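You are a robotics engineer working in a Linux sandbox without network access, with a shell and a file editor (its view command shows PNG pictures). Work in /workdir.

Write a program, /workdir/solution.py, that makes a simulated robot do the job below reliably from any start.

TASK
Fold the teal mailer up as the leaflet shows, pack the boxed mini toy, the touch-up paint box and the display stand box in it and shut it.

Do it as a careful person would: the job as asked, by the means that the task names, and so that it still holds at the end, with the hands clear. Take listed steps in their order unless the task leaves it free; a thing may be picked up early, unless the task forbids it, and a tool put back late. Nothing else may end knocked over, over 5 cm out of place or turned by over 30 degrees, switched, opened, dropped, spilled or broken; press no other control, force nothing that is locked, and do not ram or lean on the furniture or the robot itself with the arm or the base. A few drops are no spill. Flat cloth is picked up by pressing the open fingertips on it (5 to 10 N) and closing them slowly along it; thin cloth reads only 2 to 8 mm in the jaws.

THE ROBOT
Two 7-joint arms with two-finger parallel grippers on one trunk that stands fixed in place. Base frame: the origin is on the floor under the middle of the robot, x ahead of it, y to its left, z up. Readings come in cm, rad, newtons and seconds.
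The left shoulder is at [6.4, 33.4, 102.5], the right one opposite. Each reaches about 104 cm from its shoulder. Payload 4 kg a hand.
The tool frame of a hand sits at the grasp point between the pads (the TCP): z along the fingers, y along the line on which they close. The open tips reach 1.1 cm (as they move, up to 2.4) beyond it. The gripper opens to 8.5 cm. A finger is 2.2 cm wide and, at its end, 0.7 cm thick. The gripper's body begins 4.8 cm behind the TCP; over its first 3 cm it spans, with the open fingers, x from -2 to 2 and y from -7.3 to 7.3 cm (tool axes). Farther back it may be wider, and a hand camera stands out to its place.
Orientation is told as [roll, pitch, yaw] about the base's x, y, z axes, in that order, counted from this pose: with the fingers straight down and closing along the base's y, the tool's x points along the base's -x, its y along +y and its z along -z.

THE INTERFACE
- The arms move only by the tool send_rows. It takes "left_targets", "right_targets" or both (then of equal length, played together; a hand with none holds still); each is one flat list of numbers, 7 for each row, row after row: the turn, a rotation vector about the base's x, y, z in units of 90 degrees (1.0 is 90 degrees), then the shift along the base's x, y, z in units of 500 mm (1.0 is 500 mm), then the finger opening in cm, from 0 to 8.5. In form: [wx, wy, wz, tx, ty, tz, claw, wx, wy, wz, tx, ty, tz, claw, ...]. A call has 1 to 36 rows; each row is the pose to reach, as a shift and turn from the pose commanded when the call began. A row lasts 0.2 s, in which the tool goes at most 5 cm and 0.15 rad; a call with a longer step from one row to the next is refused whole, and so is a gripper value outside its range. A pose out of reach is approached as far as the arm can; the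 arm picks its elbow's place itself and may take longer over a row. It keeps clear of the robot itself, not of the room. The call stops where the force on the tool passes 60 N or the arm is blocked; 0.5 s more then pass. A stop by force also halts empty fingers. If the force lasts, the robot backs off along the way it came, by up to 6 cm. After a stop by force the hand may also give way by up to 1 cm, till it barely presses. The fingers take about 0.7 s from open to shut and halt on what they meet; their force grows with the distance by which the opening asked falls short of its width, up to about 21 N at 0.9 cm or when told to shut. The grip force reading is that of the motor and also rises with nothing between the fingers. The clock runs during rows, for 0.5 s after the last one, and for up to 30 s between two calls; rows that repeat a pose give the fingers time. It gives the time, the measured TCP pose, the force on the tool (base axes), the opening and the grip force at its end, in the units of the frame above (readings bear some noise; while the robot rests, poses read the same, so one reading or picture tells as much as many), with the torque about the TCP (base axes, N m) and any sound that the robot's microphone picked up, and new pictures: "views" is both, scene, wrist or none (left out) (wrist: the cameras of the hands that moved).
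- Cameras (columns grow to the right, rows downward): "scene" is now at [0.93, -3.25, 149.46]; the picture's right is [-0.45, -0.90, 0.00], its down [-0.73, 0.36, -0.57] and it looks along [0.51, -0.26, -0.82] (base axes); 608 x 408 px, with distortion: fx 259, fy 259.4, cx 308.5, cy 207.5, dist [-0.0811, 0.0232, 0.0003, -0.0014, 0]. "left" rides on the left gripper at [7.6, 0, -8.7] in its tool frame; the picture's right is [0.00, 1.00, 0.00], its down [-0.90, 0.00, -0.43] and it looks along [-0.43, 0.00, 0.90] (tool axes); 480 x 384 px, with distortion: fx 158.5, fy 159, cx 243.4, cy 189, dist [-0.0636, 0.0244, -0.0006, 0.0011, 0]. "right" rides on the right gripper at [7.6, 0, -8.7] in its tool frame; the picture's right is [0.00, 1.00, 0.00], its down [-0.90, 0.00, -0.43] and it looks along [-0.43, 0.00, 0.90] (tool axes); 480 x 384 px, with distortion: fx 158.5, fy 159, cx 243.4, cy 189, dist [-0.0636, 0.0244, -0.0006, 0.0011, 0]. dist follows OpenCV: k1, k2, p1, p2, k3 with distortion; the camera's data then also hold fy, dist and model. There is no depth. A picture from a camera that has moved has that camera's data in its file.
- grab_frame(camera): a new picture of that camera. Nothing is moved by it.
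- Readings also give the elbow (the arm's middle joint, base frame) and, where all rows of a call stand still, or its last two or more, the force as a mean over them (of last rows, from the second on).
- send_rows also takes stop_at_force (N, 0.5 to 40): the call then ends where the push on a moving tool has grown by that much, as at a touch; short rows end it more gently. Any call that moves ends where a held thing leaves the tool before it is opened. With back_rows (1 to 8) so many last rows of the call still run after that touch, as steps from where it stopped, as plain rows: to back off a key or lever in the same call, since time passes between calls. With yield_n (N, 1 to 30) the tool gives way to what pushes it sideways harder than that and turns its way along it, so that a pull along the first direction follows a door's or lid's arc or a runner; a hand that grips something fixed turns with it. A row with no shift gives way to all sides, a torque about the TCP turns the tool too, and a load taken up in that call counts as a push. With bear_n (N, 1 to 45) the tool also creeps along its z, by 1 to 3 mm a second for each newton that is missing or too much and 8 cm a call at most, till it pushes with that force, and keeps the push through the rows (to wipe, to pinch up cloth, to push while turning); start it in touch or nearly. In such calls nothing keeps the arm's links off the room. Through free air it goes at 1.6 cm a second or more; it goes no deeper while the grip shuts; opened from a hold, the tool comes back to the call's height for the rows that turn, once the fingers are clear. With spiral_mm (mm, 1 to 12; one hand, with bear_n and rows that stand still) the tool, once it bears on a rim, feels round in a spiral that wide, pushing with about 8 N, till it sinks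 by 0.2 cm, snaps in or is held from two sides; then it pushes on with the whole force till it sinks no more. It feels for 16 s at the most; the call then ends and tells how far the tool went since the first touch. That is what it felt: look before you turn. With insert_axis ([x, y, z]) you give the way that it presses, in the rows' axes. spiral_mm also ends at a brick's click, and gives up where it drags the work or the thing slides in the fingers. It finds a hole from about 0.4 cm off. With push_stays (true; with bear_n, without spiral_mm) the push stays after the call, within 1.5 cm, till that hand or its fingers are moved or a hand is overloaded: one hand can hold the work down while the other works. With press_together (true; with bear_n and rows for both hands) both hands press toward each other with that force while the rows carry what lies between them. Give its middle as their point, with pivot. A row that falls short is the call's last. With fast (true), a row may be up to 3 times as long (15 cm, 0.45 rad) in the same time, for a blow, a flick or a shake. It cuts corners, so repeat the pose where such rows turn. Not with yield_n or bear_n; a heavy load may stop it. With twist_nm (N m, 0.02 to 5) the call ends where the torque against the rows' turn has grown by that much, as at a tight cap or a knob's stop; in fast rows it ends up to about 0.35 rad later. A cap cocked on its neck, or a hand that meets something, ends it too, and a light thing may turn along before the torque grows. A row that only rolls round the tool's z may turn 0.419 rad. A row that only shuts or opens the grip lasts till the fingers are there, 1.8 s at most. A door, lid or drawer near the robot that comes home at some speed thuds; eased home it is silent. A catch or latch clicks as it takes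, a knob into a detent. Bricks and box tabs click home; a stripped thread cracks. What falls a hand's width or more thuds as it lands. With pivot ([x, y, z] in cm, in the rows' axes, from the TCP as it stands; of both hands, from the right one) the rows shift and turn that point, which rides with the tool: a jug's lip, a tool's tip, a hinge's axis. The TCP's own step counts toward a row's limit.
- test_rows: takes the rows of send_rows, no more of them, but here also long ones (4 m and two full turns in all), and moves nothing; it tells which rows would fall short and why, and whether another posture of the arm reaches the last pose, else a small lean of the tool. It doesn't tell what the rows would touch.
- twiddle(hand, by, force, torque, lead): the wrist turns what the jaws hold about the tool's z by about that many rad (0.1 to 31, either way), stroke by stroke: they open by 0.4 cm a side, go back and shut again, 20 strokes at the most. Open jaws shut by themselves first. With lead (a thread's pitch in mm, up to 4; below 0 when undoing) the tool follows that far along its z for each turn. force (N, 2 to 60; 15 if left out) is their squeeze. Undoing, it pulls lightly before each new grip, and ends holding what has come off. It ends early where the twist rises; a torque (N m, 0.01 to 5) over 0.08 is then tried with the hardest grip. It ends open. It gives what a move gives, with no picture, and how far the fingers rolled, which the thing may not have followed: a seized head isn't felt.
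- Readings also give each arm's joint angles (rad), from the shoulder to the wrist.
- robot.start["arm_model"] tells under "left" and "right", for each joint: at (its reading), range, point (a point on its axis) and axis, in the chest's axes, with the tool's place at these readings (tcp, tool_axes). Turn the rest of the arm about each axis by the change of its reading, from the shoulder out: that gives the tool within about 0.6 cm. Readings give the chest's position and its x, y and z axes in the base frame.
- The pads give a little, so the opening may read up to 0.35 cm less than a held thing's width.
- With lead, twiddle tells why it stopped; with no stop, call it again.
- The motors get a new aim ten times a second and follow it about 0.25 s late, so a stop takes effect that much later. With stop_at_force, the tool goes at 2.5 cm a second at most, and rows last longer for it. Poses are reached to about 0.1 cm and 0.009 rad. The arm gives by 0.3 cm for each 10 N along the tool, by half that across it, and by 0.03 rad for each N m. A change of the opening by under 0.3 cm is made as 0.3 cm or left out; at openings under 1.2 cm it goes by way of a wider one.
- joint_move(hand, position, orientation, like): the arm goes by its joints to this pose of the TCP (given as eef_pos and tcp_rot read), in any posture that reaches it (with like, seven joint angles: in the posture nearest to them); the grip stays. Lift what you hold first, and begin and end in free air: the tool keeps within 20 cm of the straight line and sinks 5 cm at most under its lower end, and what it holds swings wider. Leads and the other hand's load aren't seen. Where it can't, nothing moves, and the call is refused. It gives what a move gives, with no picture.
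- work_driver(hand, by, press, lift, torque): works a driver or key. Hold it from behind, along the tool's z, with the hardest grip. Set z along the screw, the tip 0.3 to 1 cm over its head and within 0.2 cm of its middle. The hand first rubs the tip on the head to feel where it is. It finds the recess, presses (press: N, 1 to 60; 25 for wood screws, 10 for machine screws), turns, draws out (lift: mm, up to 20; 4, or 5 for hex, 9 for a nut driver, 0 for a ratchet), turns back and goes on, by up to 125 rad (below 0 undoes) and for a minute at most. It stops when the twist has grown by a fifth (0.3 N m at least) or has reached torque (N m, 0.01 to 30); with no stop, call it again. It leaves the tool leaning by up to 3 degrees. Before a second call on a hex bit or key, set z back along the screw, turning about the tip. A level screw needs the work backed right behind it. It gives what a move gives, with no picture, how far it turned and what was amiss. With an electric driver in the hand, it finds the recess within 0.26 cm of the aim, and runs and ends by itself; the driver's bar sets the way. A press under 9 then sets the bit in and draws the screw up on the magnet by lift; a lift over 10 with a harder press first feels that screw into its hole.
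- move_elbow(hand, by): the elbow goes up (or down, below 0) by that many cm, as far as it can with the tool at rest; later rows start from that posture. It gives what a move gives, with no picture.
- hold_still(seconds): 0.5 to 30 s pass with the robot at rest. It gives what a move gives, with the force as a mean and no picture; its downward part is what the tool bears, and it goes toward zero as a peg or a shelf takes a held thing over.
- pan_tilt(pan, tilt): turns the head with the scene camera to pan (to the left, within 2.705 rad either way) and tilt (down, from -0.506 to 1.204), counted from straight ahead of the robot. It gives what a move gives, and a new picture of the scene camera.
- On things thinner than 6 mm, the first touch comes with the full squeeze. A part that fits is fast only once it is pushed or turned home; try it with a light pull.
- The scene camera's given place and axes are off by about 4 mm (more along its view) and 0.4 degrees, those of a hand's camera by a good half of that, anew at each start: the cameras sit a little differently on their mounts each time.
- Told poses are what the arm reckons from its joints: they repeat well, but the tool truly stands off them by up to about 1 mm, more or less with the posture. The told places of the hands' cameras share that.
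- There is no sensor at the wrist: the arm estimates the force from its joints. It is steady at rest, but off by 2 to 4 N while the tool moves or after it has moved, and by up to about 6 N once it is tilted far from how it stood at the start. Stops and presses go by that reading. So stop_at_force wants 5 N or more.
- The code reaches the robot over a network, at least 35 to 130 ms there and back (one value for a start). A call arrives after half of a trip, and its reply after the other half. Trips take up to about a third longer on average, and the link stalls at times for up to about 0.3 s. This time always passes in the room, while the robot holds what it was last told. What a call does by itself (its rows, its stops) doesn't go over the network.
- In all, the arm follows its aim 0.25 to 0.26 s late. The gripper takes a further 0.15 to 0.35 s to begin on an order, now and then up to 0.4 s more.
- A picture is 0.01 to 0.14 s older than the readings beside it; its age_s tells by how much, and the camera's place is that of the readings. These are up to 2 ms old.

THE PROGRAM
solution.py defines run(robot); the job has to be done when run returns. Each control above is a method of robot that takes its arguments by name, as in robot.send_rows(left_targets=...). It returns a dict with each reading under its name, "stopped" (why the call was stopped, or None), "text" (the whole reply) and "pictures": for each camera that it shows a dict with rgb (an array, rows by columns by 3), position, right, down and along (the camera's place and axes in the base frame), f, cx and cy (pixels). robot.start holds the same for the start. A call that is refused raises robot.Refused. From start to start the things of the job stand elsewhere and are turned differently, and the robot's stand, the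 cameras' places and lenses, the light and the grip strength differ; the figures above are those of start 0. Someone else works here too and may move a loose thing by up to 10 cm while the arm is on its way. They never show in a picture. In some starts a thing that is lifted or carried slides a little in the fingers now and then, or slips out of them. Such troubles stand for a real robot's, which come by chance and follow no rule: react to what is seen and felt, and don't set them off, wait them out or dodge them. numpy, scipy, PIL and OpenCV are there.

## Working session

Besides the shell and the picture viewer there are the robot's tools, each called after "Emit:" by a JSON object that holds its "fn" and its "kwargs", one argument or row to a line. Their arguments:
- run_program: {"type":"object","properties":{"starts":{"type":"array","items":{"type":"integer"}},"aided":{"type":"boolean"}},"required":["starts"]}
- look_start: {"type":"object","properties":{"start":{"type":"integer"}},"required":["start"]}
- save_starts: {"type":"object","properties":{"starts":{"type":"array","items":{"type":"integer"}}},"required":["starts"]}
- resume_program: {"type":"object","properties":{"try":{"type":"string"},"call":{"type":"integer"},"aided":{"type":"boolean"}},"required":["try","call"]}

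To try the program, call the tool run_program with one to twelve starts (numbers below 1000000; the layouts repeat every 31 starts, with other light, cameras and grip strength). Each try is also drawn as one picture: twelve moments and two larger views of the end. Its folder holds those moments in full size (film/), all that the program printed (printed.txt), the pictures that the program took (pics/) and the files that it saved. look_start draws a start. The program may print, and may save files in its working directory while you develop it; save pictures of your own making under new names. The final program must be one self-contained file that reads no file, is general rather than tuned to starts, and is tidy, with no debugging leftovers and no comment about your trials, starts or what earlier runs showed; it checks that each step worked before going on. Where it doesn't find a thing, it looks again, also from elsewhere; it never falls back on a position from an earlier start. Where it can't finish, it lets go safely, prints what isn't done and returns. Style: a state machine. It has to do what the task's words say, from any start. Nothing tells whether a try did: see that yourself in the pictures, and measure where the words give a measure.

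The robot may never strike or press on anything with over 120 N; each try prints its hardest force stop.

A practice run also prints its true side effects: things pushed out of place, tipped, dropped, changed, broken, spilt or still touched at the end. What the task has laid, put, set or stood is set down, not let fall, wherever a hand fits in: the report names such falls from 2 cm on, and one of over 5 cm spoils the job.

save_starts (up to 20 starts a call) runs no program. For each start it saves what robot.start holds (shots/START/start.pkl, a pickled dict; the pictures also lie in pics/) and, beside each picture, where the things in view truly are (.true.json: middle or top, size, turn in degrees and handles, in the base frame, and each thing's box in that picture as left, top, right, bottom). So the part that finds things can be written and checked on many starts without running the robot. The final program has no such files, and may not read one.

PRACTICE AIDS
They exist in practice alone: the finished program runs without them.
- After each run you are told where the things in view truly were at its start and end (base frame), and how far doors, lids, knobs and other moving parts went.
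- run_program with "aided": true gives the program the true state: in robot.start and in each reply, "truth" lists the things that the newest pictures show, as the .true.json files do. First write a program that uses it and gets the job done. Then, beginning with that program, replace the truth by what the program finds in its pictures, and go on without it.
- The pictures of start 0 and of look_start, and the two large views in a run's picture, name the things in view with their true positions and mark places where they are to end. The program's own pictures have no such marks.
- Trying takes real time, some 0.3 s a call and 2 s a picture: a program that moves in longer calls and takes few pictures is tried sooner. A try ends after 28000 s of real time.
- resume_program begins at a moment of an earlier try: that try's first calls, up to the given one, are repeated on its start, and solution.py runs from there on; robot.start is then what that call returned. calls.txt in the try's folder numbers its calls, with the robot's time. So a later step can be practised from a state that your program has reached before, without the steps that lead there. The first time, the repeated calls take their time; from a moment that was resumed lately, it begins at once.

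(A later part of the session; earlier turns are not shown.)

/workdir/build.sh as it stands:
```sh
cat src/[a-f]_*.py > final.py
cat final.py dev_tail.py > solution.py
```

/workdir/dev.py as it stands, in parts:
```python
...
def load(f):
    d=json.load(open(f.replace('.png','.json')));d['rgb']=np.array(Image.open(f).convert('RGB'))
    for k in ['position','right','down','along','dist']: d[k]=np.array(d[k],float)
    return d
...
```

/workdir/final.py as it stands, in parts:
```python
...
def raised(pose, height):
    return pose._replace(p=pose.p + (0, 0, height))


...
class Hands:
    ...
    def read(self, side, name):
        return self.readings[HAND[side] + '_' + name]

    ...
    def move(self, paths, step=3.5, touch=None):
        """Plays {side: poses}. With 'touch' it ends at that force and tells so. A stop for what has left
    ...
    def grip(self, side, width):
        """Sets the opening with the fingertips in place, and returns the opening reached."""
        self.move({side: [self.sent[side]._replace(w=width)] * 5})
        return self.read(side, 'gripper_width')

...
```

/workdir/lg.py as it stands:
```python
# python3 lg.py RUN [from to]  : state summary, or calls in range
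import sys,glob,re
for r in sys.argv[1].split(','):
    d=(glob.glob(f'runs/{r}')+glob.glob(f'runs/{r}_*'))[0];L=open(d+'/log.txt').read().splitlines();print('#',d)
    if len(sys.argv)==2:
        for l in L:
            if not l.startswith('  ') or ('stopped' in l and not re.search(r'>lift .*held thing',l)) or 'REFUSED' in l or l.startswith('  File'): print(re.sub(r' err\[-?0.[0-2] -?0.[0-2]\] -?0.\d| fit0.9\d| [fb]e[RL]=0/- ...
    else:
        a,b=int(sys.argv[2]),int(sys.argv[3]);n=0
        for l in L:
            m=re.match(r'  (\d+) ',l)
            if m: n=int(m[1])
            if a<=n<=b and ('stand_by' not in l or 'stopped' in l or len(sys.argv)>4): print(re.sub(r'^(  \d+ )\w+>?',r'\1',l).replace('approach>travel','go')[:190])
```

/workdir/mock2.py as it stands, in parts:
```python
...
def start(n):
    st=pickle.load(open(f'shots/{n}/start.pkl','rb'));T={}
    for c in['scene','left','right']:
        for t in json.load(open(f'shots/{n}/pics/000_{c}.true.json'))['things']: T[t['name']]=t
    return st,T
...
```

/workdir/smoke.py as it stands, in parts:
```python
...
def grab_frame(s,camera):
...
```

```bash
cd /workdir && python3 lg.py 046_start6 184 222; python3 lg.py 046_start4 140 170
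```

```text
# runs/046_start6
  185 square_back_wall>pin>go r12 p[18.4 0.6 10.0] F[-0 -1 -1] w6.48
  187 square_back_wall>pin>go r4 p[18.4 0.6 1.3] F[-0 -1 1] w6.48
  188 square_back_wall>pin r4 p[18.4 0.6 0.7] F[-2 -4 30] w6.83
  189 square_back_wall>stroke>go l8 p[-12.7 13.4 16.3] F[0 0 -2] w0.00
  190 square_back_wall>stroke l9 p[-12.7 6.0 13.5] F[0 3 -2] w0.00
  191 square_back_wall>stroke>wait r0 p[18.4 0.6 0.7] F[-2 -4 30] w6.89 l0 p[-12.7 6.0 13.5] F[0 3 -1] w0.00
  192 square_back_wall>stroke l6 p[-12.7 12.5 16.5] F[0 -0 -2] w0.00
  193 square_back_wall>lift r2 p[18.4 0.2 4.9] F[-0 -1 -1] w6.48 stopped in row 2 (right hand): the held thing left the tool; the commanded pose is now the measured one
  194 square_back_wall>lift r1 p[18.4 0.2 4.9] F[-1 -1 -1] w6.48
  197 hold_front_wall>go r13 p[3.6 -7.3 11.5] F[-0 -1 0] w4.49
  199 hold_front_wall>go r3 p[3.7 -7.2 8.5] F[-1 -1 1] w4.49
  200 hold_front_wall r6 p[3.7 -6.3 4.0] F[-1 -3 2] w0.27
  201 hold_front_wall>grip r5 p[3.7 -6.3 4.0] F[-2 -3 2] w0.27
  202 roll>go l20 p[-26.0 -0.1 1.9] F[-0 0 -1] w0.00
  203 roll r5 p[4.3 -6.2 6.3] F[-1 -1 -2] w0.27
  204 roll l4 p[-21.3 -0.0 1.8] F[-2 -0 -2] w0.00
  205 roll r5 p[3.7 -6.3 4.1] F[0 -0 1] w0.27 l5 p[-20.2 -0.1 4.3] F[0 -0 -1] w0.00
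  206 roll l11 p[-9.8 -0.1 11.4] F[-2 1 -0] w0.00
  207 roll l22 p[-8.9 -0.1 1.8] F[2 -0 -2] w1.60
  208 grip l5 p[-9.0 -0.1 1.9] F[-2 2 0] w0.92
  209 lock l1 p[-9.0 -0.1 1.9] F[-2 2 -0] w0.92
  210 lock l12 p[-9.0 -0.0 1.9] F[-4 0 -1] w0.92
  211 lock>grip l6 p[-8.9 -0.1 2.0] F[-0 1 1] w3.04
  212 lock l6 p[-8.5 1.0 8.3] F[-1 -1 -3] w0.00
  213 lock l8 p[-7.8 1.0 7.2] F[2 -1 25] w0.00
  214 lock>wait r0 p[3.7 -6.2 4.0] F[-1 1 -0] w0.27 l0 p[-7.8 1.0 7.1] F[2 -1 24] w0.00
  215 lock l3 p[-8.6 1.0 8.4] F[-2 1 -1] w0.00 stopped in row 3 (left hand): the held thing left the tool; the commanded pose is now the measured one
  216 lock l1 p[-8.6 1.0 8.4] F[-2 1 -1] w0.00
  217 lock l7 p[-8.9 0.0 2.2] F[-1 -0 0] w5.00
  218 lock l3 p[-9.0 -0.1 2.0] F[-2 -0 -2] w0.27
  219 lock l12 p[-9.0 -0.0 2.0] F[-1 -1 -1] w0.27
  220 lock>grip l6 p[-8.9 -0.0 2.0] F[-0 0 -1] w2.96
  221 lock l6 p[-8.7 1.0 8.5] F[-0 -1 -1] w0.00
  222 lock l8 p[-8.6 1.0 4.9] F[0 0 -0] w0.00
# runs/046_start4
  141 square_back_wall>pin>go r12 p[18.4 0.5 10.0] F[-1 1 -1] w6.56
  143 square_back_wall>pin>go r4 p[18.4 0.6 1.3] F[-1 1 1] w6.56
  144 square_back_wall>pin r4 p[18.5 0.5 0.8] F[-2 -4 35] w6.69
  145 square_back_wall>stroke>go l6 p[-12.7 13.0 16.4] F[1 -0 -0] w0.00
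  146 square_back_wall>stroke l9 p[-12.7 6.0 13.5] F[-0 1 -0] w0.00
  147 square_back_wall>stroke>wait r0 p[18.4 0.5 0.7] F[-2 -2 35] w6.69 l0 p[-12.8 6.0 13.5] F[-0 2 -0] w0.00
  148 square_back_wall>stroke l5 p[-12.8 12.6 16.6] F[2 1 -0] w0.00
  149 square_back_wall>lift r2 p[18.4 0.2 5.0] F[-1 -2 -2] w6.51 stopped in row 2 (right hand): the held thing left the tool; the commanded pose is now the measured one
  150 square_back_wall>lift r1 p[18.4 0.3 5.0] F[-4 0 -2] w6.51
  153 hold_front_wall>go r9 p[3.7 -7.1 11.5] F[-3 -2 1] w4.49
  155 hold_front_wall>go r3 p[3.7 -7.2 8.5] F[-2 -0 -0] w4.49
  156 hold_front_wall r6 p[3.7 -6.2 4.0] F[-2 -3 -1] w0.29
  157 hold_front_wall>grip r5 p[3.7 -6.3 4.0] F[-2 -3 -0] w0.29
  158 roll>go l20 p[-26.1 -0.1 2.0] F[3 1 1] w0.00
  159 roll r5 p[4.3 -6.2 6.1] F[-2 -0 1] w0.29
  160 roll l4 p[-21.4 -0.1 1.8] F[1 0 -0] w0.00
  161 roll r5 p[3.7 -6.2 4.0] F[-2 -1 1] w0.29 l5 p[-20.2 -0.0 4.4] F[0 0 -0] w0.00
  162 roll l11 p[-9.8 -0.1 11.5] F[0 1 1] w0.00
  163 roll l22 p[-8.8 -0.1 2.2] F[4 1 3] w1.65
  164 grip l5 p[-9.1 -0.0 2.1] F[2 1 2] w0.92 stopped in row 1 (left hand): the held thing left the tool; the commanded pose is now the measured one
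  165 grip l4 p[-9.0 0.0 2.0] F[0 0 6] w0.92
  166 lock l1 p[-9.0 0.0 2.0] F[1 -0 5] w0.92
  167 lock l12 p[-9.0 0.1 1.9] F[-3 0 -2] w0.92 heard: click, click
  168 lock>grip l6 p[-9.0 0.0 2.0] F[0 2 1] w2.99
  169 lock l6 p[-8.6 1.0 8.4] F[1 0 1] w0.00
  170 lock l8 p[-8.4 1.1 6.7] F[-3 -2 23] w0.00
```

```bash
cd /workdir && grep -H "pick>grip\|crack" runs/04[3456]*/log.txt | sed 's/runs\///; s/\/log.txt//; s/p\[.*F\[[^]]*\]//' | awk '{print $1,$2,$(NF-2),$(NF-1),$NF}' | sed 's/clear_the_way>park>//; s/pack>//; s/pick>grip//' | tr '\n' ';' ; echo; python3 - <<'E'
import pickle
for n in (0,4,5):
    st=pickle.load(open(f'shots/{n}/start.pkl','rb')); print([k for k in st][:40] if n==0 else ''); print(st['text'][:1500] if n==4 else '')
E
```

```text
043_start21: 322  r7 w3.54;043_start21: 340  r7 w3.54;043_start21: 358  l7 w4.11;043_start21: 377  l7 w4.11;044_start0: 15  r7 w4.18;044_start0: 29  r7 w3.56;044_start0: 44  r6 w5.33;044_start0: 57  r7 w4.97;044_start0: 276 park> r7 w4.93;044_start0: 313  r7 w3.89;044_start0: 332  r7 w3.64;044_start0: 351  l7 w4.10;044_start1: 12  r7 w3.52;044_start1: 25  r7 w4.97;044_start1: 38  r7 w4.88;044_start2: 12  r7 w3.52;044_start2: 271  l7 w3.52;044_start2: 290  r7 w3.52;044_start2: 309  l7 w4.12;044_start3: 13  r7 w3.95;044_start3: 30  r6 w6.84;044_start3: 219  r7 w3.50;044_start3: 238  r7 w3.53;044_start3: 257  l7 w3.95;044_start4: 12  r7 w3.37;044_start5: 23  r6 w5.04;045_start4: 249 w3.72 heard: crack;046_start1: 12  r7 w3.52;046_start1: 35  l7 w4.07;046_start1: 55  l7 w3.52;046_start1: 256  l7 w3.52;046_start1: 275  r7 w3.52;046_start1: 294  l7 w4.12;046_start4: 12  r7 w3.32;046_start4: 215  r7 w3.32;046_start4: 234  r7 w3.32;046_start4: 253 w3.72 heard: crack;046_start5: 22 w4.90 heard: crack;046_start5: 312  r7 w3.24;046_start5: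 331  r7 w3.46;046_start5: 350 w3.82 heard: crack;046_start6: 12  l7 w4.08;046_start6: 25  r7 w3.52;046_start6: 38  r7 w3.52;046_start6: 55  r7 w3.52;046_start7: 12  l7 w4.12;046_start7: 25  r6 w3.52;046_start8: 12  r6 w6.84;046_start8: 25  r6 w4.90;046_start8: 219  l7 w3.53;046_start8: 238  r7 w3.53;046_start8: 257  l7 w4.07;046_start9: 12  r7 w4.92;
['stopped', 'text', 'time_s', 'left_eef_pos', 'left_tcp_rot', 'left_contact_force', 'left_moment', 'left_gripper_width', 'left_gripper_force', 'left_joint angles', 'left_elbow', 'right_eef_pos', 'right_tcp_rot', 'right_contact_force', 'right_moment', 'right_gripper_width', 'right_gripper_force', 'right_joint angles', 'right_elbow', 'chest position', 'chest axes', 'head pan, tilt', 'pictures', 'arm_model']


time_s: 0.0
left_eef_pos: [44.39, 11.83, 106.21]
left_tcp_rot: [0.0, 0.0, -0.002]
left_contact_force: [0.0, 0.0, 0.0]
left_moment: [0.0, 0.0, 0.0]
left_gripper_width: 8.51
left_gripper_force: 0.1
left_joint angles: [0.075, 0.377, -0.632, 1.415, 0.222, 1.421, 2.436]
left_elbow: [21.09, 32.51, 141.7]
right_eef_pos: [47.25, -26.88, 103.58]
right_tcp_rot: [0.002, -0.002, 0.0]
right_contact_force: [0.0, 0.0, 0.0]
right_moment: [0.0, 0.0, 0.0]
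right_gripper_width: 8.51
right_gripper_force: 0.1
right_joint angles: [-0.658, 0.648, -1.412, 1.541, 0.641, 1.496, 2.374]
right_elbow: [25.0, -49.1, 136.39]
chest position: [0.01, 0.01, 102.47]
chest axes: [[1.0, 0.0, 0.0], [0.0, 1.0, 0.0], [0.0, 0.0, 1.0]]
head pan, tilt: [0.058, 0.909]
```

```bash
cd /workdir && cat > x_grip.py <<'E'
def experiment(job, spy):
    h = job.hands; s = -1
    def say(tag):
        o = f"{tag} w{h.read(s,'gripper_width'):.2f} f{h.read(s,'gripper_force'):.1f} " + ' '.join(l for l in h.readings['text'].splitlines() if l.startswith('heard')) + ' ' + str(h.readings['stopped'] or '')
        print(o)
    h.grip(s, 5.0); say('open5.0')
    for w in (4.3, 4.2, 4.1, 4.05, 4.0, 3.9, 3.8, 3.7, 3.6):
        h.grip(s, w); say(f'cmd{w}')
        if w in (4.1, 4.0, 3.9):
            h.move({s: [raised(h.sent[s], 1.0)]}, 1); say(' up')
            spy.grab_frame(camera='left'); print('  z', spy.truth['boxed mini toy']['centre'])
            h.move({s: [raised(h.sent[s], -1.0)]}, 1)
        h.grip(s, 5.0)
E
python3 res.py 046_start4 252 x:x_grip.py; cat res.py
```

```text
runs/046_start4 245 pack
# python3 res.py RUN CALL [STOP_STATE|x:FILE] : builds solution.py for resume;  python3 res.py - [STOP] plain dev build
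import sys,glob,pickle,base64,os
os.system('sh build.sh');s=open('solution.py').read();h=''
if sys.argv[1]!='-':
    d=(glob.glob(f'runs/{sys.argv[1]}')+glob.glob(f'runs/{sys.argv[1]}_*'))[0];c=pickle.load(open(glob.glob(d+'/**/ckpt.pkl',recursive=True)[0],'rb'));n=int(sys.argv[2]);m=c[max(k for k in c if k<=n)]
    h=f"RESUME={base64.b64encode(pickle.dumps(m))!r}\nAT_CALL={n}\n";print(d,m['n'],m['job']['state']);rest=sys.argv[3:]
else: rest=sys.argv[2:]
for a in rest:
    h+=open(a[2:]).read()+'\n' if a.startswith('x:') else f'STOP_AT={a!r}\n'
open('solution.py','w').write(s.replace('#HOOK',h))
```

Emit:
{"fn": "resume_program", "kwargs": {
  "try": "runs/046_start4",
  "call": 252,
  "aided": true
}}

```text
start 4: the program ran to its end; ended at 629 s after 29 calls; force stops 0; side effects: none; picture: runs/047_start4/film.png
truly, at the start (base frame, cm): teal mailer middle [53.2, -8.2, 74.1], turned -42.0 degrees; boxed mini toy middle [55.3, 23.3, 75.3], turned 146.0 degrees; teal mailer inside top [53.5, -7.9, 74.3], turned -42.0 degrees; touch-up paint box middle [88.6, -17.1, 74.9], turned -111.0 degrees; display stand box middle [72.8, -29.2, 74.8], turned 90.0 degrees; teal mailer right front ear middle [55.9, -22.9, 74.1], turned to -0.0 degrees (shut 90.0, open 0.0); teal mailer front wall middle [47.0, -15.2, 74.1], turned to 0.0 degrees (shut 90.0, open 0.0); teal mailer left back ear middle [50.5, 6.4, 74.1], turned to 0.0 degrees (shut 90.0, open 0.0); teal mailer left inner wall middle [38.7, 4.7, 74.1], turned to 0.0 degrees (shut 90.0, open 0.0); teal mailer left wall top middle [41.2, 2.4, 74.1], turned to 0.0 degrees (shut 90.0, open 0.0); teal mailer left outer wall middle [43.8, 0.1, 74.1], turned to 0.0 degrees (shut 90.0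, open 0.0); teal mailer left lid wing middle [57.6, 12.6, 74.1], turned to 0.0 degrees (shut 90.0, open 0.0); teal mailer right outer wall middle [62.5, -16.5, 74.1], turned to 0.0 degrees (shut 90.0, open 0.0); teal mailer right wall top middle [65.2, -18.8, 74.1], turned to 0.0 degrees (shut 90.0, open 0.0); teal mailer right inner wall middle [67.7, -21.1, 74.1], turned to 0.0 degrees (shut 90.0, open 0.0); teal mailer left front ear middle [38.3, -7.3, 74.1], turned to -0.0 degrees (shut 90.0, open 0.0)
truly, at the end (base frame, cm): teal mailer middle [50.6, -8.2, 74.1], turned -77.0 degrees; boxed mini toy middle [55.0, 23.5, 75.3], turned 143.0 degrees; teal mailer inside top [51.0, -8.1, 74.3], turned -77.0 degrees; touch-up paint box middle [49.6, -3.4, 75.2], turned -79.0 degrees; display stand box middle [52.2, -12.6, 75.1], turned 110.0 degrees; teal mailer right wall top middle [52.7, -17.0, 80.4], turned to 93.7 degrees (shut 90.0, open 0.0); teal mailer right lid wing middle [59.1, -17.1, 86.5], turned to 0.0 degrees (shut 90.0, open 0.0); teal mailer right outer wall middle [52.8, -17.3, 77.3], turned to 89.6 degrees (shut 90.0, open 0.0); teal mailer right inner wall middle [52.6, -16.6, 77.3], turned to 85.6 degrees (shut 90.0, open 0.0); teal mailer left lid wing middle [53.9, 3.3, 86.5], turned to 9.5 degrees (shut 90.0, open 0.0); teal mailer left outer wall middle [48.5, 0.9, 77.3], turned to 89.6 degrees (shut 90.0, open 0.0); teal mailer left wall top middle [48.6, 0.5, 80.4], turned to 93.0 degrees (shut 90.0, open 0.0); teal mailer left inner wall middle [48.6, 0.2, 77.3], turned to 86.4 degrees (shut 90.0, open 0.0); teal mailer front wall middle [44.6, -9.7, 77.3], turned to 89.8 degrees (shut 90.0, open 0.0); teal mailer tuck flap middle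 [56.7, -6.8, 95.2], turned to -0.0 degrees (shut 90.0, open 0.0); teal mailer lid middle [56.7, -6.8, 86.4], turned to 0.5 degrees (shut 90.0, open 0.0)
truly, parts that move: teal mailer right front ear turns from 90 (shut) to 0 (open) degrees: -0 at the start, -21.6 to 149.7 on the way, 89.5 at the end; teal mailer front wall turns from 90 (shut) to 0 (open) degrees: 0 at the start, 0 to 144.1 on the way, 89.8 at the end; teal mailer left back ear turns from 90 (shut) to 0 (open) degrees: 0 at the start, -51.1 to 140.1 on the way, 89.5 at the end; teal mailer left inner wall turns from 90 (shut) to 0 (open) degrees: 0 at the start, 0 to 110.3 on the way, 86.4 at the end; teal mailer left wall top turns from 90 (shut) to 0 (open) degrees: 0 at the start, -0.3 to 94.1 on the way, 93 at the end; teal mailer left outer wall turns from 90 (shut) to 0 (open) degrees: 0 at the start, 0 to 90.4 on the way, 89.6 at the end; teal mailer left lid wing turns from 90 (shut) to 0 (open) degrees: 0 at the start, 0 to 10.4 on the way, 9.5 at the end; teal mailer right outer wall turns from 90 (shut) to 0 (open) degrees: 0 at the start, -0.1 to 90.2 on the way, 89.6 at the end
open5.0 w4.95 f0.1  
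cmd4.3 w4.29 f0.1  
cmd4.2 w4.25 f1.9  
cmd4.1 w4.20 f3.7  
 up w4.20 f2.9  
  z [55.1, 23.5, 76.3]
cmd4.05 w4.05 f0.1  
cmd4.0 w4.05 f0.0  
 up w4.05 f0.1  
  z [55.0, 23.6, 75.3]
cmd3.9 w3.92 f0.1  
 up w3.92 f0.0  
  z [55.1, 23.5, 75.3]
cmd3.8 w3.92 f1.8  
cmd3.7 w3.87 f6.3  
cmd3.6 w3.85 f13.9
```

```bash
cd /workdir && python3 - <<'E'
import json
for n in range(31):
    T={}
    for c in['scene','left','right']:
        for t in json.load(open(f'shots/{n}/pics/000_{c}.true.json'))['things']: T[t['name']]=t
    print(n,*[T[k].get('size') if k in T else None for k in ('boxed mini toy','touch-up paint box','display stand box','teal mailer','teal mailer inside','teal mailer lid')])
E
```

```text
0 [4.2, 7.5, 2.6] [3.6, 7.0, 1.8] [3.6, 5.0, 1.6] [18.6, 12.3, 0.3] [14.2, 9.6] None
1 [4.2, 7.5, 2.6] [3.6, 7.0, 1.8] [3.6, 5.0, 1.6] [18.6, 12.3, 0.3] [14.2, 9.6] None
2 [4.2, 7.5, 2.6] [3.6, 7.0, 1.8] [3.6, 5.0, 1.6] [18.6, 12.3, 0.3] [14.2, 9.6] None
3 [4.2, 7.5, 2.6] [3.6, 7.0, 1.8] [3.6, 5.0, 1.6] [18.6, 12.3, 0.3] [14.2, 9.6] None
4 [4.2, 7.5, 2.6] [3.6, 7.0, 1.8] [3.6, 5.0, 1.6] [18.6, 12.3, 0.3] [14.2, 9.6] None
5 [4.2, 7.5, 2.6] [3.6, 7.0, 1.8] [3.6, 5.0, 1.6] [18.6, 12.3, 0.3] [14.2, 9.6] None
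6 [4.2, 7.5, 2.6] [3.6, 7.0, 1.8] [3.6, 5.0, 1.6] [18.6, 12.3, 0.3] [14.2, 9.6] None
7 [4.2, 7.5, 2.6] [3.6, 7.0, 1.8] [3.6, 5.0, 1.6] [18.6, 12.3, 0.3] [14.2, 9.6] None
8 [4.2, 7.5, 2.6] [3.6, 7.0, 1.8] [3.6, 5.0, 1.6] [18.6, 12.3, 0.3] [14.2, 9.6] None
9 [4.2, 7.5, 2.6] [3.6, 7.0, 1.8] [3.6, 5.0, 1.6] [18.6, 12.3, 0.3] [14.2, 9.6] None
10 [4.2, 7.5, 2.6] [3.6, 7.0, 1.8] [3.6, 5.0, 1.6] [18.6, 12.3, 0.3] [14.2, 9.6] None
11 [4.2, 7.5, 2.6] [3.6, 7.0, 1.8] [3.6, 5.0, 1.6] [18.6, 12.3, 0.3] [14.2, 9.6] None
12 [4.2, 7.5, 2.6] [3.6, 7.0, 1.8] [3.6, 5.0, 1.6] [18.6, 12.3, 0.3] [14.2, 9.6] None
13 [4.2, 7.5, 2.6] [3.6, 7.0, 1.8] [3.6, 5.0, 1.6] [18.6, 12.3, 0.3] [14.2, 9.6] None
14 [4.2, 7.5, 2.6] [3.6, 7.0, 1.8] [3.6, 5.0, 1.6] [18.6, 12.3, 0.3] [14.2, 9.6] None
15 [4.2, 7.5, 2.6] [3.6, 7.0, 1.8] [3.6, 5.0, 1.6] [18.6, 12.3, 0.3] [14.2, 9.6] None
16 [4.2, 7.5, 2.6] [3.6, 7.0, 1.8] [3.6, 5.0, 1.6] [18.6, 12.3, 0.3] [14.2, 9.6] None
17 [4.2, 7.5, 2.6] [3.6, 7.0, 1.8] [3.6, 5.0, 1.6] [18.6, 12.3, 0.3] [14.2, 9.6] None
18 [4.2, 7.5, 2.6] [3.6, 7.0, 1.8] [3.6, 5.0, 1.6] [18.6, 12.3, 0.3] [14.2, 9.6] None
19 [4.2, 7.5, 2.6] [3.6, 7.0, 1.8] [3.6, 5.0, 1.6] [18.6, 12.3, 0.3] [14.2, 9.6] None
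20 [4.2, 7.5, 2.6] [3.6, 7.0, 1.8] [3.6, 5.0, 1.6] [18.6, 12.3, 0.3] [14.2, 9.6] None
21 [4.2, 7.5, 2.6] [3.6, 7.0, 1.8] [3.6, 5.0, 1.6] [18.6, 12.3, 0.3] [14.2, 9.6] None
22 [4.2, 7.5, 2.6] [3.6, 7.0, 1.8] [3.6, 5.0, 1.6] [18.6, 12.3, 0.3] [14.2, 9.6] None
23 [4.2, 7.5, 2.6] [3.6, 7.0, 1.8] [3.6, 5.0, 1.6] [18.6, 12.3, 0.3] [14.2, 9.6] None
24 [4.2, 7.5, 2.6] [3.6, 7.0, 1.8] [3.6, 5.0, 1.6] [18.6, 12.3, 0.3] [14.2, 9.6] None
25 [4.2, 7.5, 2.6] [3.6, 7.0, 1.8] [3.6, 5.0, 1.6] [18.6, 12.3, 0.3] [14.2, 9.6] None
26 [4.2, 7.5, 2.6] [3.6, 7.0, 1.8] [3.6, 5.0, 1.6] [18.6, 12.3, 0.3] [14.2, 9.6] None
27 [4.2, 7.5, 2.6] [3.6, 7.0, 1.8] [3.6, 5.0, 1.6] [18.6, 12.3, 0.3] [14.2, 9.6] None
28 [4.2, 7.5, 2.6] [3.6, 7.0, 1.8] [3.6, 5.0, 1.6] [18.6, 12.3, 0.3] [14.2, 9.6] None
29 [4.2, 7.5, 2.6] [3.6, 7.0, 1.8] [3.6, 5.0, 1.6] [18.6, 12.3, 0.3] [14.2, 9.6] None
30 [4.2, 7.5, 2.6] [3.6, 7.0, 1.8] [3.6, 5.0, 1.6] [18.6, 12.3, 0.3] [14.2, 9.6] None
```

```bash
cd /workdir && ls runs/047_start4/pics | tail -8; tail -32 runs/047_start4/calls.txt | tr '\n' ';'; cat runs/047_start4/log.txt | cut -c1-120 | head -32
```

```text
305_left.json
305_left.png
313_left.json
313_left.png
319_left.json
319_left.png
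250 585.6 s send_rows;251 585.8 s grab_frame;252 590.5 s send_rows;253 592.3 s send_rows;254 593.9 s send_rows;255 595.5 s send_rows;256 597.1 s send_rows;257 598.7 s send_rows;258 600.3 s send_rows;259 601.3 s send_rows;260 601.4 s grab_frame;261 602.5 s send_rows;262 604.1 s send_rows;263 606.3 s send_rows;264 607.1 s send_rows;265 608.7 s send_rows;266 610.3 s send_rows;267 611.3 s send_rows;268 611.5 s grab_frame;269 612.5 s send_rows;270 614.1 s send_rows;271 615.7 s send_rows;272 616.7 s send_rows;273 616.8 s grab_frame;274 617.8 s send_rows;275 619.4 s send_rows;276 621.0 s send_rows;277 622.7 s send_rows;278 624.3 s send_rows;279 625.9 s send_rows;280 627.5 s send_rows;281 629.1 s send_rows;  253 experiment>grip l6 p[-29.9 12.3 1.3] F[2 -0 -1] w4.95
  254 experiment>grip l5 p[-29.9 12.3 1.3] F[1 0 0] w4.29
  255 experiment>grip l5 p[-29.9 12.3 1.3] F[2 -0 -0] w4.95
  256 experiment>grip l5 p[-29.8 12.3 1.3] F[1 -0 -1] w4.25
  257 experiment>grip l5 p[-29.9 12.3 1.3] F[1 -1 -0] w4.99
  258 experiment>grip l5 p[-29.9 12.3 1.3] F[1 -1 -0] w4.20
  259 experiment l2 p[-29.8 12.4 2.3] F[1 0 0] w4.20
  261 experiment l2 p[-29.8 12.4 1.4] F[1 -1 0] w4.20
  262 experiment>grip l5 p[-29.9 12.3 1.3] F[1 -2 1] w4.95
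  263 experiment>grip l5 p[-29.9 12.4 1.4] F[2 0 -0] w4.31 stopped in row 5 (left hand): the held thing left the tool; t
  264 experiment>grip l1 p[-29.9 12.3 1.3] F[0 1 0] w4.05
  265 experiment>grip l5 p[-29.8 12.3 1.4] F[2 0 0] w5.04
  266 experiment>grip l5 p[-29.9 12.3 1.3] F[1 -1 1] w4.05
  267 experiment l2 p[-29.9 12.3 2.3] F[3 -1 -0] w4.05
  269 experiment l2 p[-29.9 12.3 1.2] F[2 1 1] w4.05
  270 experiment>grip l5 p[-29.9 12.3 1.3] F[1 0 0] w5.04
  271 experiment>grip l5 p[-29.9 12.3 1.3] F[1 1 -0] w3.92
  272 experiment l2 p[-29.9 12.3 2.3] F[3 -1 1] w3.92
  274 experiment l2 p[-29.9 12.3 1.3] F[2 -0 1] w3.92
  275 experiment>grip l5 p[-29.9 12.3 1.3] F[-0 -1 0] w5.04
  276 experiment>grip l5 p[-29.9 12.3 1.3] F[1 -1 -0] w3.92
  277 experiment>grip l5 p[-29.8 12.3 1.3] F[2 -0 0] w4.99
  278 experiment>grip l5 p[-29.9 12.3 1.3] F[1 -1 1] w3.87
  279 experiment>grip l5 p[-29.9 12.3 1.3] F[2 1 1] w5.04
  280 experiment>grip l5 p[-29.9 12.3 1.3] F[2 -1 -0] w3.85
  281 experiment>grip l5 p[-29.8 12.3 1.3] F[2 -2 0] w4.99
```

```bash
cd /workdir && python3 - <<'E'
from PIL import Image
import glob
fs=['runs/047_start4/pics/%d_left.png'%n for n in (305,313,319)]
ims=[Image.open(f).crop((160,130,330,300)).resize((425,425),Image.LANCZOS) for f in fs]
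o=Image.new('RGB',(1275,425))
for i,m in enumerate(ims): o.paste(m,(425*i,0))
o.save('v.png')
E
```

```text
(no output)
```

View /workdir/v.png

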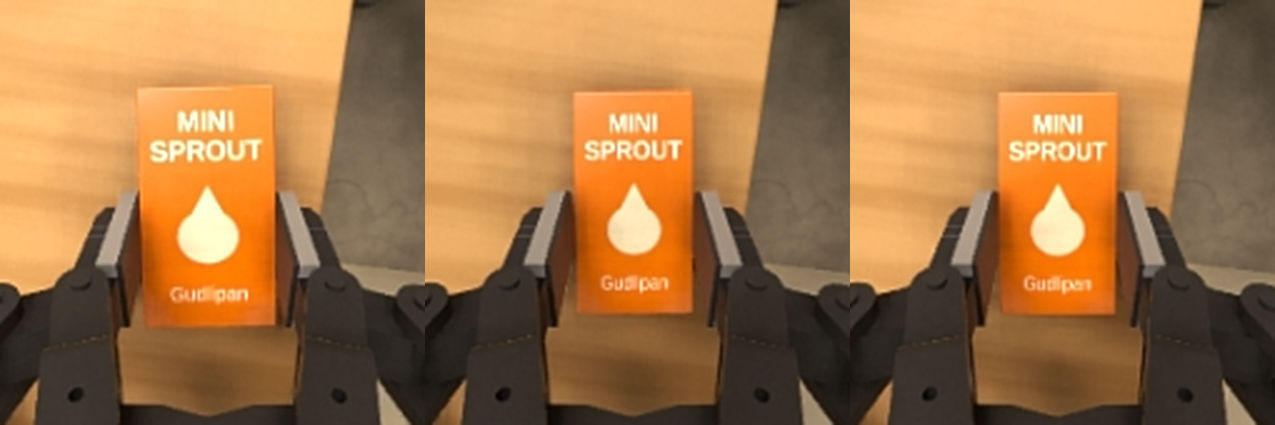

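```bash
cd /workdir && cat > x_grip.py <<'E'
def experiment(job, spy):
    h = job.hands; s = -1
    def say(tag):
        return f"{tag} w{h.read(s,'gripper_width'):.2f} f{h.read(s,'gripper_force'):.1f}" + ' '.join(l for l in h.readings['text'].splitlines() if l.startswith('heard')) + ' ' + str(h.readings['stopped'] or '')[:30]
    for w in (4.2, 4.15, 4.1, 4.05, 4.0, 3.95, 3.9, 3.8):
        o = ''
        for c in (w + 1.05, w + .7, w + .35, w):
            h.grip(s, c); o += say(f'c{c:.2f}') + '|' if c < w + .4 else ''
        h.move({s: [raised(h.sent[s], 1.0)]}, 1); o += say(' up')
        spy.grab_frame(camera='left'); t = spy.truth['boxed mini toy']; print(o, t['centre'][2], t['size'], t['yaw'])
        h.move({s: [raised(h.sent[s], -1.0)]}, 1)
    print(t)
E
python3 res.py 046_start4 252 x:x_grip.py
```

```text
runs/046_start4 245 pack
```

Emit:
{"fn": "resume_program", "kwargs": {
  "try": "runs/046_start4",
  "call": 252,
  "aided": true
}}

```text
start 4: the program ran to its end; ended at 661 s after 57 calls; force stops 0; side effects: order toy is still touched; picture: runs/048_start4/film.png
truly, at the start (base frame, cm): teal mailer middle [53.2, -8.2, 74.1], turned -42.0 degrees; boxed mini toy middle [55.3, 23.3, 75.3], turned 146.0 degrees; teal mailer inside top [53.5, -7.9, 74.3], turned -42.0 degrees; touch-up paint box middle [88.6, -17.1, 74.9], turned -111.0 degrees; display stand box middle [72.8, -29.2, 74.8], turned 90.0 degrees; teal mailer right front ear middle [55.9, -22.9, 74.1], turned to -0.0 degrees (shut 90.0, open 0.0); teal mailer front wall middle [47.0, -15.2, 74.1], turned to 0.0 degrees (shut 90.0, open 0.0); teal mailer left back ear middle [50.5, 6.4, 74.1], turned to 0.0 degrees (shut 90.0, open 0.0); teal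 mailer left inner wall middle [38.7, 4.7, 74.1], turned to 0.0 degrees (shut 90.0, open 0.0); teal mailer left wall top middle [41.2, 2.4, 74.1], turned to 0.0 degrees (shut 90.0, open 0.0); teal mailer left outer wall middle [43.8, 0.1, 74.1], turned to 0.0 degrees (shut 90.0, open 0.0); teal mailer left lid wing middle [57.6, 12.6, 74.1], turned to 0.0 degrees (shut 90.0, open 0.0); teal mailer right outer wall middle [62.5, -16.5, 74.1], turned to 0.0 degrees (shut 90.0, open 0.0); teal mailer right wall top middle [65.2, -18.8, 74.1], turned to 0.0 degrees (shut 90.0, open 0.0); teal mailer right inner wall middle [67.7, -21.1, 74.1], turned to 0.0 degrees (shut 90.0, open 0.0); teal mailer left front ear middle [38.3, -7.3, 74.1], turned to -0.0 degrees (shut 90.0, open 0.0)
truly, at the end (base frame, cm): teal mailer middle [50.6, -8.2, 74.1], turned -77.0 degrees; boxed mini toy middle [55.0, 23.6, 75.3], turned 143.0 degrees; teal mailer inside top [51.0, -8.1, 74.3], turned -77.0 degrees; touch-up paint box middle [49.6, -3.4, 75.2], turned -79.0 degrees; display stand box middle [52.2, -12.6, 75.1], turned 110.0 degrees; teal mailer right wall top middle [52.7, -17.0, 80.4], turned to 93.7 degrees (shut 90.0, open 0.0); teal mailer right lid wing middle [59.1, -17.1, 86.5], turned to 0.0 degrees (shut 90.0, open 0.0); teal mailer right outer wall middle [52.8, -17.3, 77.3], turned to 89.6 degrees (shut 90.0, open 0.0); teal mailer right inner wall middle [52.6, -16.6, 77.3], turned to 85.6 degrees (shut 90.0, open 0.0); teal mailer left lid wing middle [53.9, 3.3, 86.5], turned to 9.5 degrees (shut 90.0, open 0.0); teal mailer left outer wall middle [48.5, 0.9, 77.3], turned to 89.6 degrees (shut 90.0, open 0.0); teal mailer left wall top middle [48.6, 0.5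, 80.4], turned to 93.0 degrees (shut 90.0, open 0.0); teal mailer left inner wall middle [48.6, 0.2, 77.3], turned to 86.4 degrees (shut 90.0, open 0.0); teal mailer front wall middle [44.6, -9.7, 77.3], turned to 89.8 degrees (shut 90.0, open 0.0); teal mailer tuck flap middle [56.7, -6.8, 95.2], turned to -0.0 degrees (shut 90.0, open 0.0); teal mailer lid middle [56.7, -6.8, 86.4], turned to 0.5 degrees (shut 90.0, open 0.0)
truly, parts that move: teal mailer right front ear turns from 90 (shut) to 0 (open) degrees: -0 at the start, -0 to -0 on the way, -0 at the end; teal mailer front wall turns from 90 (shut) to 0 (open) degrees: 0 at the start, 0 to 89.8 on the way, 89.8 at the end; teal mailer left back ear turns from 90 (shut) to 0 (open) degrees: 0 at the start, 0 to 0 on the way, 0 at the end; teal mailer left inner wall turns from 90 (shut) to 0 (open) degrees: 0 at the start, 0 to 86.4 on the way, 86.4 at the end; teal mailer left wall top turns from 90 (shut) to 0 (open) degrees: 0 at the start, 0 to 93 on the way, 93 at the end; teal mailer left outer wall turns from 90 (shut) to 0 (open) degrees: 0 at the start, 0 to 89.6 on the way, 89.6 at the end; teal mailer left lid wing turns from 90 (shut) to 0 (open) degrees: 0 at the start, 0 to 9.5 on the way, 9.5 at the end; teal mailer right outer wall turns from 90 (shut) to 0 (open) degrees: 0 at the start, 0 to 89.6 on the way, 89.6 at the end
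c4.55 w4.55 f0.0 |c4.20 w4.25 f2.1 | up w4.20 f1.3  76.2 [4.2, 7.5, 2.6] 143.0
c4.50 w4.49 f0.1 |c4.15 w4.20 f0.4 | up w4.20 f0.3  76.3 [4.2, 7.5, 2.6] 143.0
c4.45 w4.49 f0.1 |c4.10 w4.16 f2.2 | up w4.16 f2.4  76.3 [4.2, 7.5, 2.6] 143.0
c4.40 w4.44 f0.1 |c4.05 w4.16 f3.1 | up w4.16 f2.8  76.4 [4.2, 7.5, 2.6] 143.0
c4.35 w4.36 f0.2 |c4.00 w4.00 f0.0 | up w4.00 f0.1  75.3 [4.2, 7.5, 2.6] 143.0
c4.30 w4.29 f0.0 |c3.95 w4.00 f0.1 | up w4.00 f0.1  75.3 [4.2, 7.5, 2.6] 143.0
c4.25 w4.29 f0.0 |c3.90 w3.92 f0.9 | up w3.92 f0.8  76.3 [4.2, 7.5, 2.6] 143.0
c4.15 w4.11 f0.0 |c3.80 w3.92 f3.1 | up w3.92 f2.4  76.4 [4.2, 7.5, 2.6] 143.0
{'name': 'boxed mini toy', 'centre': [55.1, 23.5, 76.4], 'size': [4.2, 7.5, 2.6], 'yaw': 143.0, 'tilt': 0, 'foot_top_z': [75.1, 77.7], 'n': 308}
```

```bash
cd /workdir
for r in 046_start6 046_start9 046_start7 046_start10 046_start4 046_start1 046_start8 046_start5; do echo $r; grep -E "back_wall>(pin |stroke )|back_wall>stroke>wait|== (work|back wall)" runs/$r/log.txt | grep -v square | sed 's/back_wall>//; s/err.*fit....//' | cut -c1-130; done
```

```text
046_start6
== work place 116-131 t281 M(54.4 -12.0 -77)  front=86/84 back=29/29
  135 pin r4 p[18.4 0.6 0.7] F[-0 -4 30] w6.83
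  137 stroke l28 p[-2.9 2.3 3.3] F[-2 5 20] w0.00
  138 stroke>wait r0 p[18.4 0.5 0.7] F[-1 -6 31] w6.83 l0 p[-2.9 1.9 2.7] F[-1 4 14] w0.00
  139 stroke l21 p[-12.8 13.1 16.2] F[1 -1 -2] w0.00
== back wall 131-146 t322 M(53.8 -12.2 -75)  front=86 back=88/87 beR=0/-14 beL=0/-14
046_start9
== work place 73-86 t185 M(54.6 -4.5 -77)  front=86/85 back=30/29
  90 pin r4 p[18.4 0.6 0.8] F[-3 -4 30] w6.81
  92 stroke l28 p[-3.0 2.4 3.2] F[-7 3 23] w0.00
  93 stroke>wait r0 p[18.4 0.5 0.7] F[-2 -5 30] w6.85 l0 p[-2.9 2.0 2.7] F[-5 1 16] w0.00
  94 stroke l21 p[-12.7 13.2 16.3] F[-1 -1 -1] w0.00
== back wall 86-101 t223 M(54.0 -4.8 -76)  front=86/85 back=88/86 beR=0/-13 beL=0/-13
046_start7
== work place 76-96 t218 M(54.0 -7.2 -79)  front=80/78 back=29/29
== work place 96-109 t246 M(54.6 -7.8 -74)  front=85/84 back=29/29
  113 pin r4 p[18.4 0.6 0.7] F[-1 -3 31] w6.99
  115 stroke l28 p[-2.8 2.4 3.2] F[-4 4 21] w0.00
  116 stroke>wait r0 p[18.4 0.5 0.7] F[-1 -4 31] w6.97 l0 p[-2.8 2.0 2.7] F[-3 2 15] w0.00
  117 stroke l21 p[-12.7 13.1 16.3] F[-0 -2 -1] w0.00
== back wall 109-124 t284 M(54.0 -8.0 -72)  front=85/84 back=88/86 beR=0/-13 beL=0/-13
046_start10
== work place 50-63 t141 M(53.7 7.3 -105)  front=87/85 back=28/28
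  67 pin l4 p[-18.4 0.6 0.7] F[-3 -4 29] w6.72
  69 stroke r28 p[2.8 2.3 3.2] F[2 6 21] w0.00
  70 stroke>wait r0 p[2.8 2.0 2.7] F[1 4 15] w0.00 l0 p[-18.4 0.5 0.7] F[-1 -6 28] w6.77
  71 stroke r21 p[12.7 13.1 16.3] F[0 1 -2] w0.00
== back wall 63-78 t178 M(53.3 7.6 -107)  front=86/85 back=88/86 beR=0/-13 beL=0/-13
046_start4
== work place 73-87 t194 M(51.0 -8.3 -78)  front=86/85 back=29/29
  91 pin r4 p[18.5 0.6 0.7] F[-2 -4 34] w6.69
  93 stroke l28 p[-2.8 2.6 3.4] F[-3 6 26] w0.00
  94 stroke>wait r0 p[18.5 0.5 0.7] F[-3 -5 35] w6.69 l0 p[-2.8 2.1 2.6] F[0 3 15] w0.00
  95 stroke l21 p[-12.7 13.2 16.3] F[2 2 -0] w0.00
== back wall 87-102 t232 M(50.9 -8.3 -78)  front=82/81 back=91/90 beR=0/-23 beL=0/-23
046_start1
== work place 106-119 t284 M(55.5 2.3 -77)  front=87/85 back=29/29 feR=0/-10 feL=0/-10
  123 pin r4 p[18.5 0.5 0.8] F[-0 1 26] w6.81
  125 stroke l28 p[-2.9 2.5 3.4] F[-3 6 28] w0.00
  126 stroke>wait r0 p[18.5 0.5 0.8] F[-0 1 27] w6.83 l0 p[-2.9 1.9 2.6] F[-1 4 17] w0.00
  127 stroke l20 p[-12.7 13.2 16.3] F[1 -1 -2] w0.00
== back wall 119-134 t323 M(55.4 2.2 -76)  front=84/81 back=91/90 feR=0/-10 beR=0/-22 feL=0/-10 beL=0/-22 wL=0/10
046_start8
== work place 78-91 t233 M(54.6 -4.4 -73)  front=85/84 back=30/30
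  95 pin r4 p[18.5 0.6 0.7] F[-0 -5 32] w6.91
  97 stroke l28 p[-2.9 2.5 3.4] F[-6 7 28] w0.00
  98 stroke>wait r0 p[18.5 0.6 0.7] F[-0 -4 31] w6.91 l0 p[-2.9 2.0 2.6] F[-4 4 16] w0.00
  99 stroke l21 p[-12.7 13.2 16.4] F[-3 2 -2] w0.00
== back wall 91-106 t270 M(54.5 -4.5 -73)  front=83 back=91/89 beR=0/-21 beL=0/-21 wL=0/10
046_start5
== work place 83-103 t245 M(51.8 -12.2 -77)  front=80/78 back=29/29
== work place 103-124 t288 M(51.1 -12.9 -77)  front=80/78 back=28/28
== work place 124-144 t332 M(51.6 -12.2 -79)  front=80/78 back=29/29
  161 pin r4 p[18.5 0.5 0.7] F[1 -3 30] w6.73
  163 stroke l28 p[-2.8 2.4 3.5] F[-5 5 24] w0.00
  164 stroke>wait r0 p[18.5 0.5 0.7] F[1 -3 32] w6.73 l0 p[-2.8 1.9 2.7] F[-1 2 14] w0.00
  165 stroke l20 p[-12.7 13.1 16.2] F[-1 -1 -1] w0.00
== back wall 144-172 t398 M(53.9 -11.2 -78)  front=83 back=92/89 beR=0/-22 beL=0/-22 wL=0/10
```

```bash
cd /workdir && python3 lg.py 046_start5 83 160 | grep -v "go r\|go l"; python3 lg.py 046_start1 8 60 | cut -c1-150
```

```text
# runs/046_start5
  84 bring_in_reach>carry_mailer>make_way l22 p[-56.5 -2.8 27.0] F[-0 0 -0] w0.00
  88 bring_in_reach>carry_mailer>hold_front_wall r6 p[3.7 -6.2 4.0] F[1 2 -1] w0.29
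  89 bring_in_reach>carry_mailer>hold_front_wall>grip r5 p[3.7 -6.2 4.0] F[1 2 -1] w0.29
  90 bring_in_reach>carry_mailer r18 p[-3.9 4.9 4.0] F[0 1 -1] w0.29
  91 bring_in_reach>carry_mailer>release_front_wall r10 p[3.8 -6.7 10.0] F[1 1 -2] w4.46
  98 bring_in_reach>carry_mailer>look>settle r9 p[2.9 3.7 0.9] F[3 -1 3] w0.00
  99 bring_in_reach>carry_mailer>look>settle>lift r2 p[2.9 3.7 6.0] F[2 0 -3] w0.00
== work place 83-103 t245 M(51.8 -12.2 -77) err[-0.2 0.1] -0.2 fit0.94 front=80/78 back=29/29
  104 bring_in_reach>carry_mailer>make_way l18 p[-50.0 -2.8 27.0] F[0 -1 -1] w0.00
  108 bring_in_reach>carry_mailer>hold_front_wall r6 p[3.7 -6.2 4.0] F[1 1 -2] w0.29
  109 bring_in_reach>carry_mailer>hold_front_wall>grip r5 p[3.7 -6.3 4.0] F[1 1 -2] w0.29
  110 bring_in_reach>carry_mailer r5 p[3.2 -4.0 4.0] F[1 2 0] w0.29
  111 bring_in_reach>carry_mailer>release_front_wall r10 p[3.7 -7.2 10.0] F[0 2 -2] w4.46
  118 bring_in_reach>carry_mailer>look>settle r9 p[2.9 3.7 0.9] F[3 -1 3] w0.00
  119 bring_in_reach>carry_mailer>look>settle>lift r2 p[2.9 3.7 5.9] F[2 0 -1] w0.00
== work place 103-124 t288 M(51.1 -12.9 -77) err[-0.2 0.1] -0.4 fit0.94 front=80/78 back=28/28
  125 bring_in_reach>carry_mailer>make_way l20 p[-50.5 -2.2 27.0] F[1 -0 0] w0.00
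  129 bring_in_reach>carry_mailer>hold_front_wall r6 p[3.7 -6.3 3.9] F[-1 1 1] w0.29
  130 bring_in_reach>carry_mailer>hold_front_wall>grip r5 p[3.7 -6.3 3.9] F[-0 2 1] w0.29
  131 bring_in_reach>carry_mailer r6 p[2.6 -3.1 3.9] F[0 2 -1] w0.29
  132 bring_in_reach>carry_mailer>release_front_wall r10 p[3.8 -7.2 10.0] F[0 2 -1] w4.46
  139 bring_in_reach>carry_mailer>look>settle r9 p[2.8 3.7 1.0] F[3 -0 4] w0.00
  140 bring_in_reach>carry_mailer>look>settle>lift r2 p[2.9 3.7 6.0] F[2 2 -1] w0.00
== work place 124-144 t332 M(51.6 -12.2 -79) err[-0.3 0.0] -0.8 fit0.94 front=80/78 back=29/29
  145 bring_in_reach>carry_mailer>make_way l18 p[-49.9 -4.0 27.0] F[0 0 -1] w0.00
  149 bring_in_reach>carry_mailer>hold_front_wall r6 p[3.8 -6.3 3.9] F[1 3 -1] w0.29
  150 bring_in_reach>carry_mailer>hold_front_wall>grip r5 p[3.8 -6.3 3.9] F[0 2 -1] w0.29
  151 bring_in_reach>carry_mailer r5 p[3.1 -3.7 3.9] F[-1 2 -2] w0.29
  152 bring_in_reach>carry_mailer>release_front_wall r10 p[3.7 -7.1 10.0] F[1 1 -1] w4.54
# runs/046_start1
  9 park>pick>travel r24 p[22.2 14.0 5.8] F[-0 1 -1] w7.13
  11 park>pick r7 p[22.5 16.0 0.9] F[2 1 -0] w7.13
  12 park>pick>grip r7 p[22.5 15.9 0.9] F[1 2 -0] w3.52
  13 park>pick r4 p[22.5 15.9 4.2] F[0 -0 -1] w3.52
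  14 park>carry>travel r29 p[28.6 0.6 4.1] F[2 1 0] w3.52
  15 park>put_down r6 p[28.7 0.5 0.9] F[2 1 -1] w3.52
  16 park>put_down>grip r6 p[28.7 0.6 0.8] F[2 2 -1] w5.63
  17 park>put_down r4 p[28.7 0.6 3.9] F[2 1 -3] w5.63
== clear the way 8-21 t48 M(53.8 1.1 -30) err[-0.0 0.2] 0.6 fit0.98 mini[-0.2 -0.1]2 stand[0.5 0.2]9 paint[0.4 0.1]-1
  22 park>pick>travel l27 p[28.5 12.9 5.3] F[0 0 -1] w5.59
!! clear the way 23 Trouble('the display stand box has moved')
== clear the way 21-23 t58 M(53.8 1.1 -30) err[-0.0 0.2] 0.6 fit0.98 mini[-0.2 -0.1]2 stand[1.4 1.9]-53 paint[0.4 0.1]-1
  24 let_go>grip l6 p[28.5 13.0 5.3] F[1 -0 -1] w8.07
  25 let_go l4 p[24.6 15.2 9.3] F[0 -0 -1] w8.07
  26 let_go>lift l2 p[24.6 15.2 13.0] F[1 -1 -3] w8.07
  31 park>pick>travel l29 p[28.2 14.2 5.3] F[-1 1 -2] w8.51
  34 park>pick l8 p[31.7 12.6 1.1] F[-0 1 -1] w8.51
  35 park>pick>grip l7 p[31.8 12.5 1.1] F[2 1 -2] w4.07
!! clear the way 35 Trouble('the display stand box is not in the fingers')
== clear the way 30-35 t86 M(53.8 1.2 -30) err[-0.0 0.2] 0.6 fit0.98 mini[-0.2 -0.1]2 stand[-0.0 0.3]-79 paint[0.4 0.1]-1
  36 let_go>grip l6 p[31.7 12.6 1.1] F[2 0 0] w6.55
  37 let_go l4 p[27.5 14.2 5.1] F[2 -1 -2] w6.55
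  38 let_go>lift l3 p[27.6 14.2 12.9] F[1 0 -1] w6.55
  43 park>pick>travel l28 p[28.9 13.6 5.2] F[0 1 -0] w6.99
!! clear the way 44 Trouble('the display stand box has moved')
== clear the way 42-44 t107 M(53.8 1.2 -30) err[-0.0 0.2] 0.6 fit0.98 mini[-0.2 -0.1]2 stand[0.0 0.0]0 paint[0.4 0.1]-1
  45 let_go>grip l5 p[29.0 13.6 5.3] F[0 1 -2] w8.51
  46 let_go l4 p[24.8 15.3 9.3] F[2 2 -2] w8.51
  47 let_go>lift l2 p[24.8 15.3 12.9] F[1 -1 -3] w8.51
  52 park>pick>travel l28 p[29.1 13.2 5.3] F[2 0 -3] w7.08
  54 park>pick l7 p[31.9 12.4 1.2] F[3 0 -1] w7.08
  55 park>pick>grip l7 p[31.9 12.4 1.1] F[1 1 -2] w3.52
  56 park>pick l4 p[31.8 12.3 4.2] F[1 -1 -0] w3.52
  57 park>carry>travel l6 p[19.5 13.3 4.3] F[2 2 -1] w3.52
  58 park>put_down l6 p[19.6 13.2 1.1] F[2 2 2] w3.52
  59 park>put_down>grip l6 p[19.6 13.3 0.9] F[1 3 -0] w5.63
  60 park>put_down l4 p[19.6 13.3 4.0] F[3 0 -0] w5.63
```

```bash
cd /workdir && cat rv.py | head -30; ls runs/046_start5/pics | grep png | sed -n 28,60p | tr '\n' ' '; grep -n grab runs/046_start5/calls.txt | sed -n 28,60p | cut -d: -f2 | cut -d' ' -f1 | tr '\n' ' '
```

```text
# helpers: load a run's picture as a View
import glob,pickle,json,numpy as np
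np.set_printoptions(suppress=True,linewidth=200,precision=2)
for f in sorted(glob.glob('src/[a-f]_*.py')): exec(compile(open(f).read(),f,'exec'))
def rview(run,name,w=0):
    d=json.load(open(f'runs/{run}/pics/{name}.json'));cam=name.split('_')[1];d['rgb']=cv2.imread(f'runs/{run}/pics/{name}.png')[...,::-1]
    c=pickle.load(open(f'runs/{run}/ckpt.pkl','rb'));m=c[max(c)]['job']['mounts'][cam];B=[]
    if cam!='scene':
        A=vec(d['right'],d['down'],d['along']).T;R=A@np.linalg.inv(vec((0,1,0),(-.902,0,-.432),(-.432,0,.902)).T);p=d['position']-R@(7.6,0,-8.7)+R[:,2]*tip_length(w)
        B=[box_corners(lo-.6,hi+.6)@R.T+p for lo,hi in zip(*hand_boxes(w))]
    return View(d,B,cam,m)
def rtruth(run,name):
    p=f'runs/{run}/pics/{name}.true.json'
    return {t['name']:t for t in json.load(open(p))['things']}
085_right.png 086_left.png 088_scene.png 101_scene.png 102_right.png 103_left.png 107_scene.png 116_scene.png 117_right.png 118_left.png 124_scene.png 125_right.png 126_left.png 129_scene.png 138_scene.png 139_right.png 140_left.png 147_scene.png 148_right.png 149_left.png 152_scene.png 161_scene.png 162_right.png 163_left.png 168_scene.png 169_right.png 170_left.png 173_scene.png 181_scene.png 182_right.png 183_left.png 185_scene.png 197_scene.png 81 82 83 86 94 95 96 101 102 103 106 114 115 116 122 123 124 127 135 136 137 142 143 144 147 155 156 157 159 170 171 172 174 
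```

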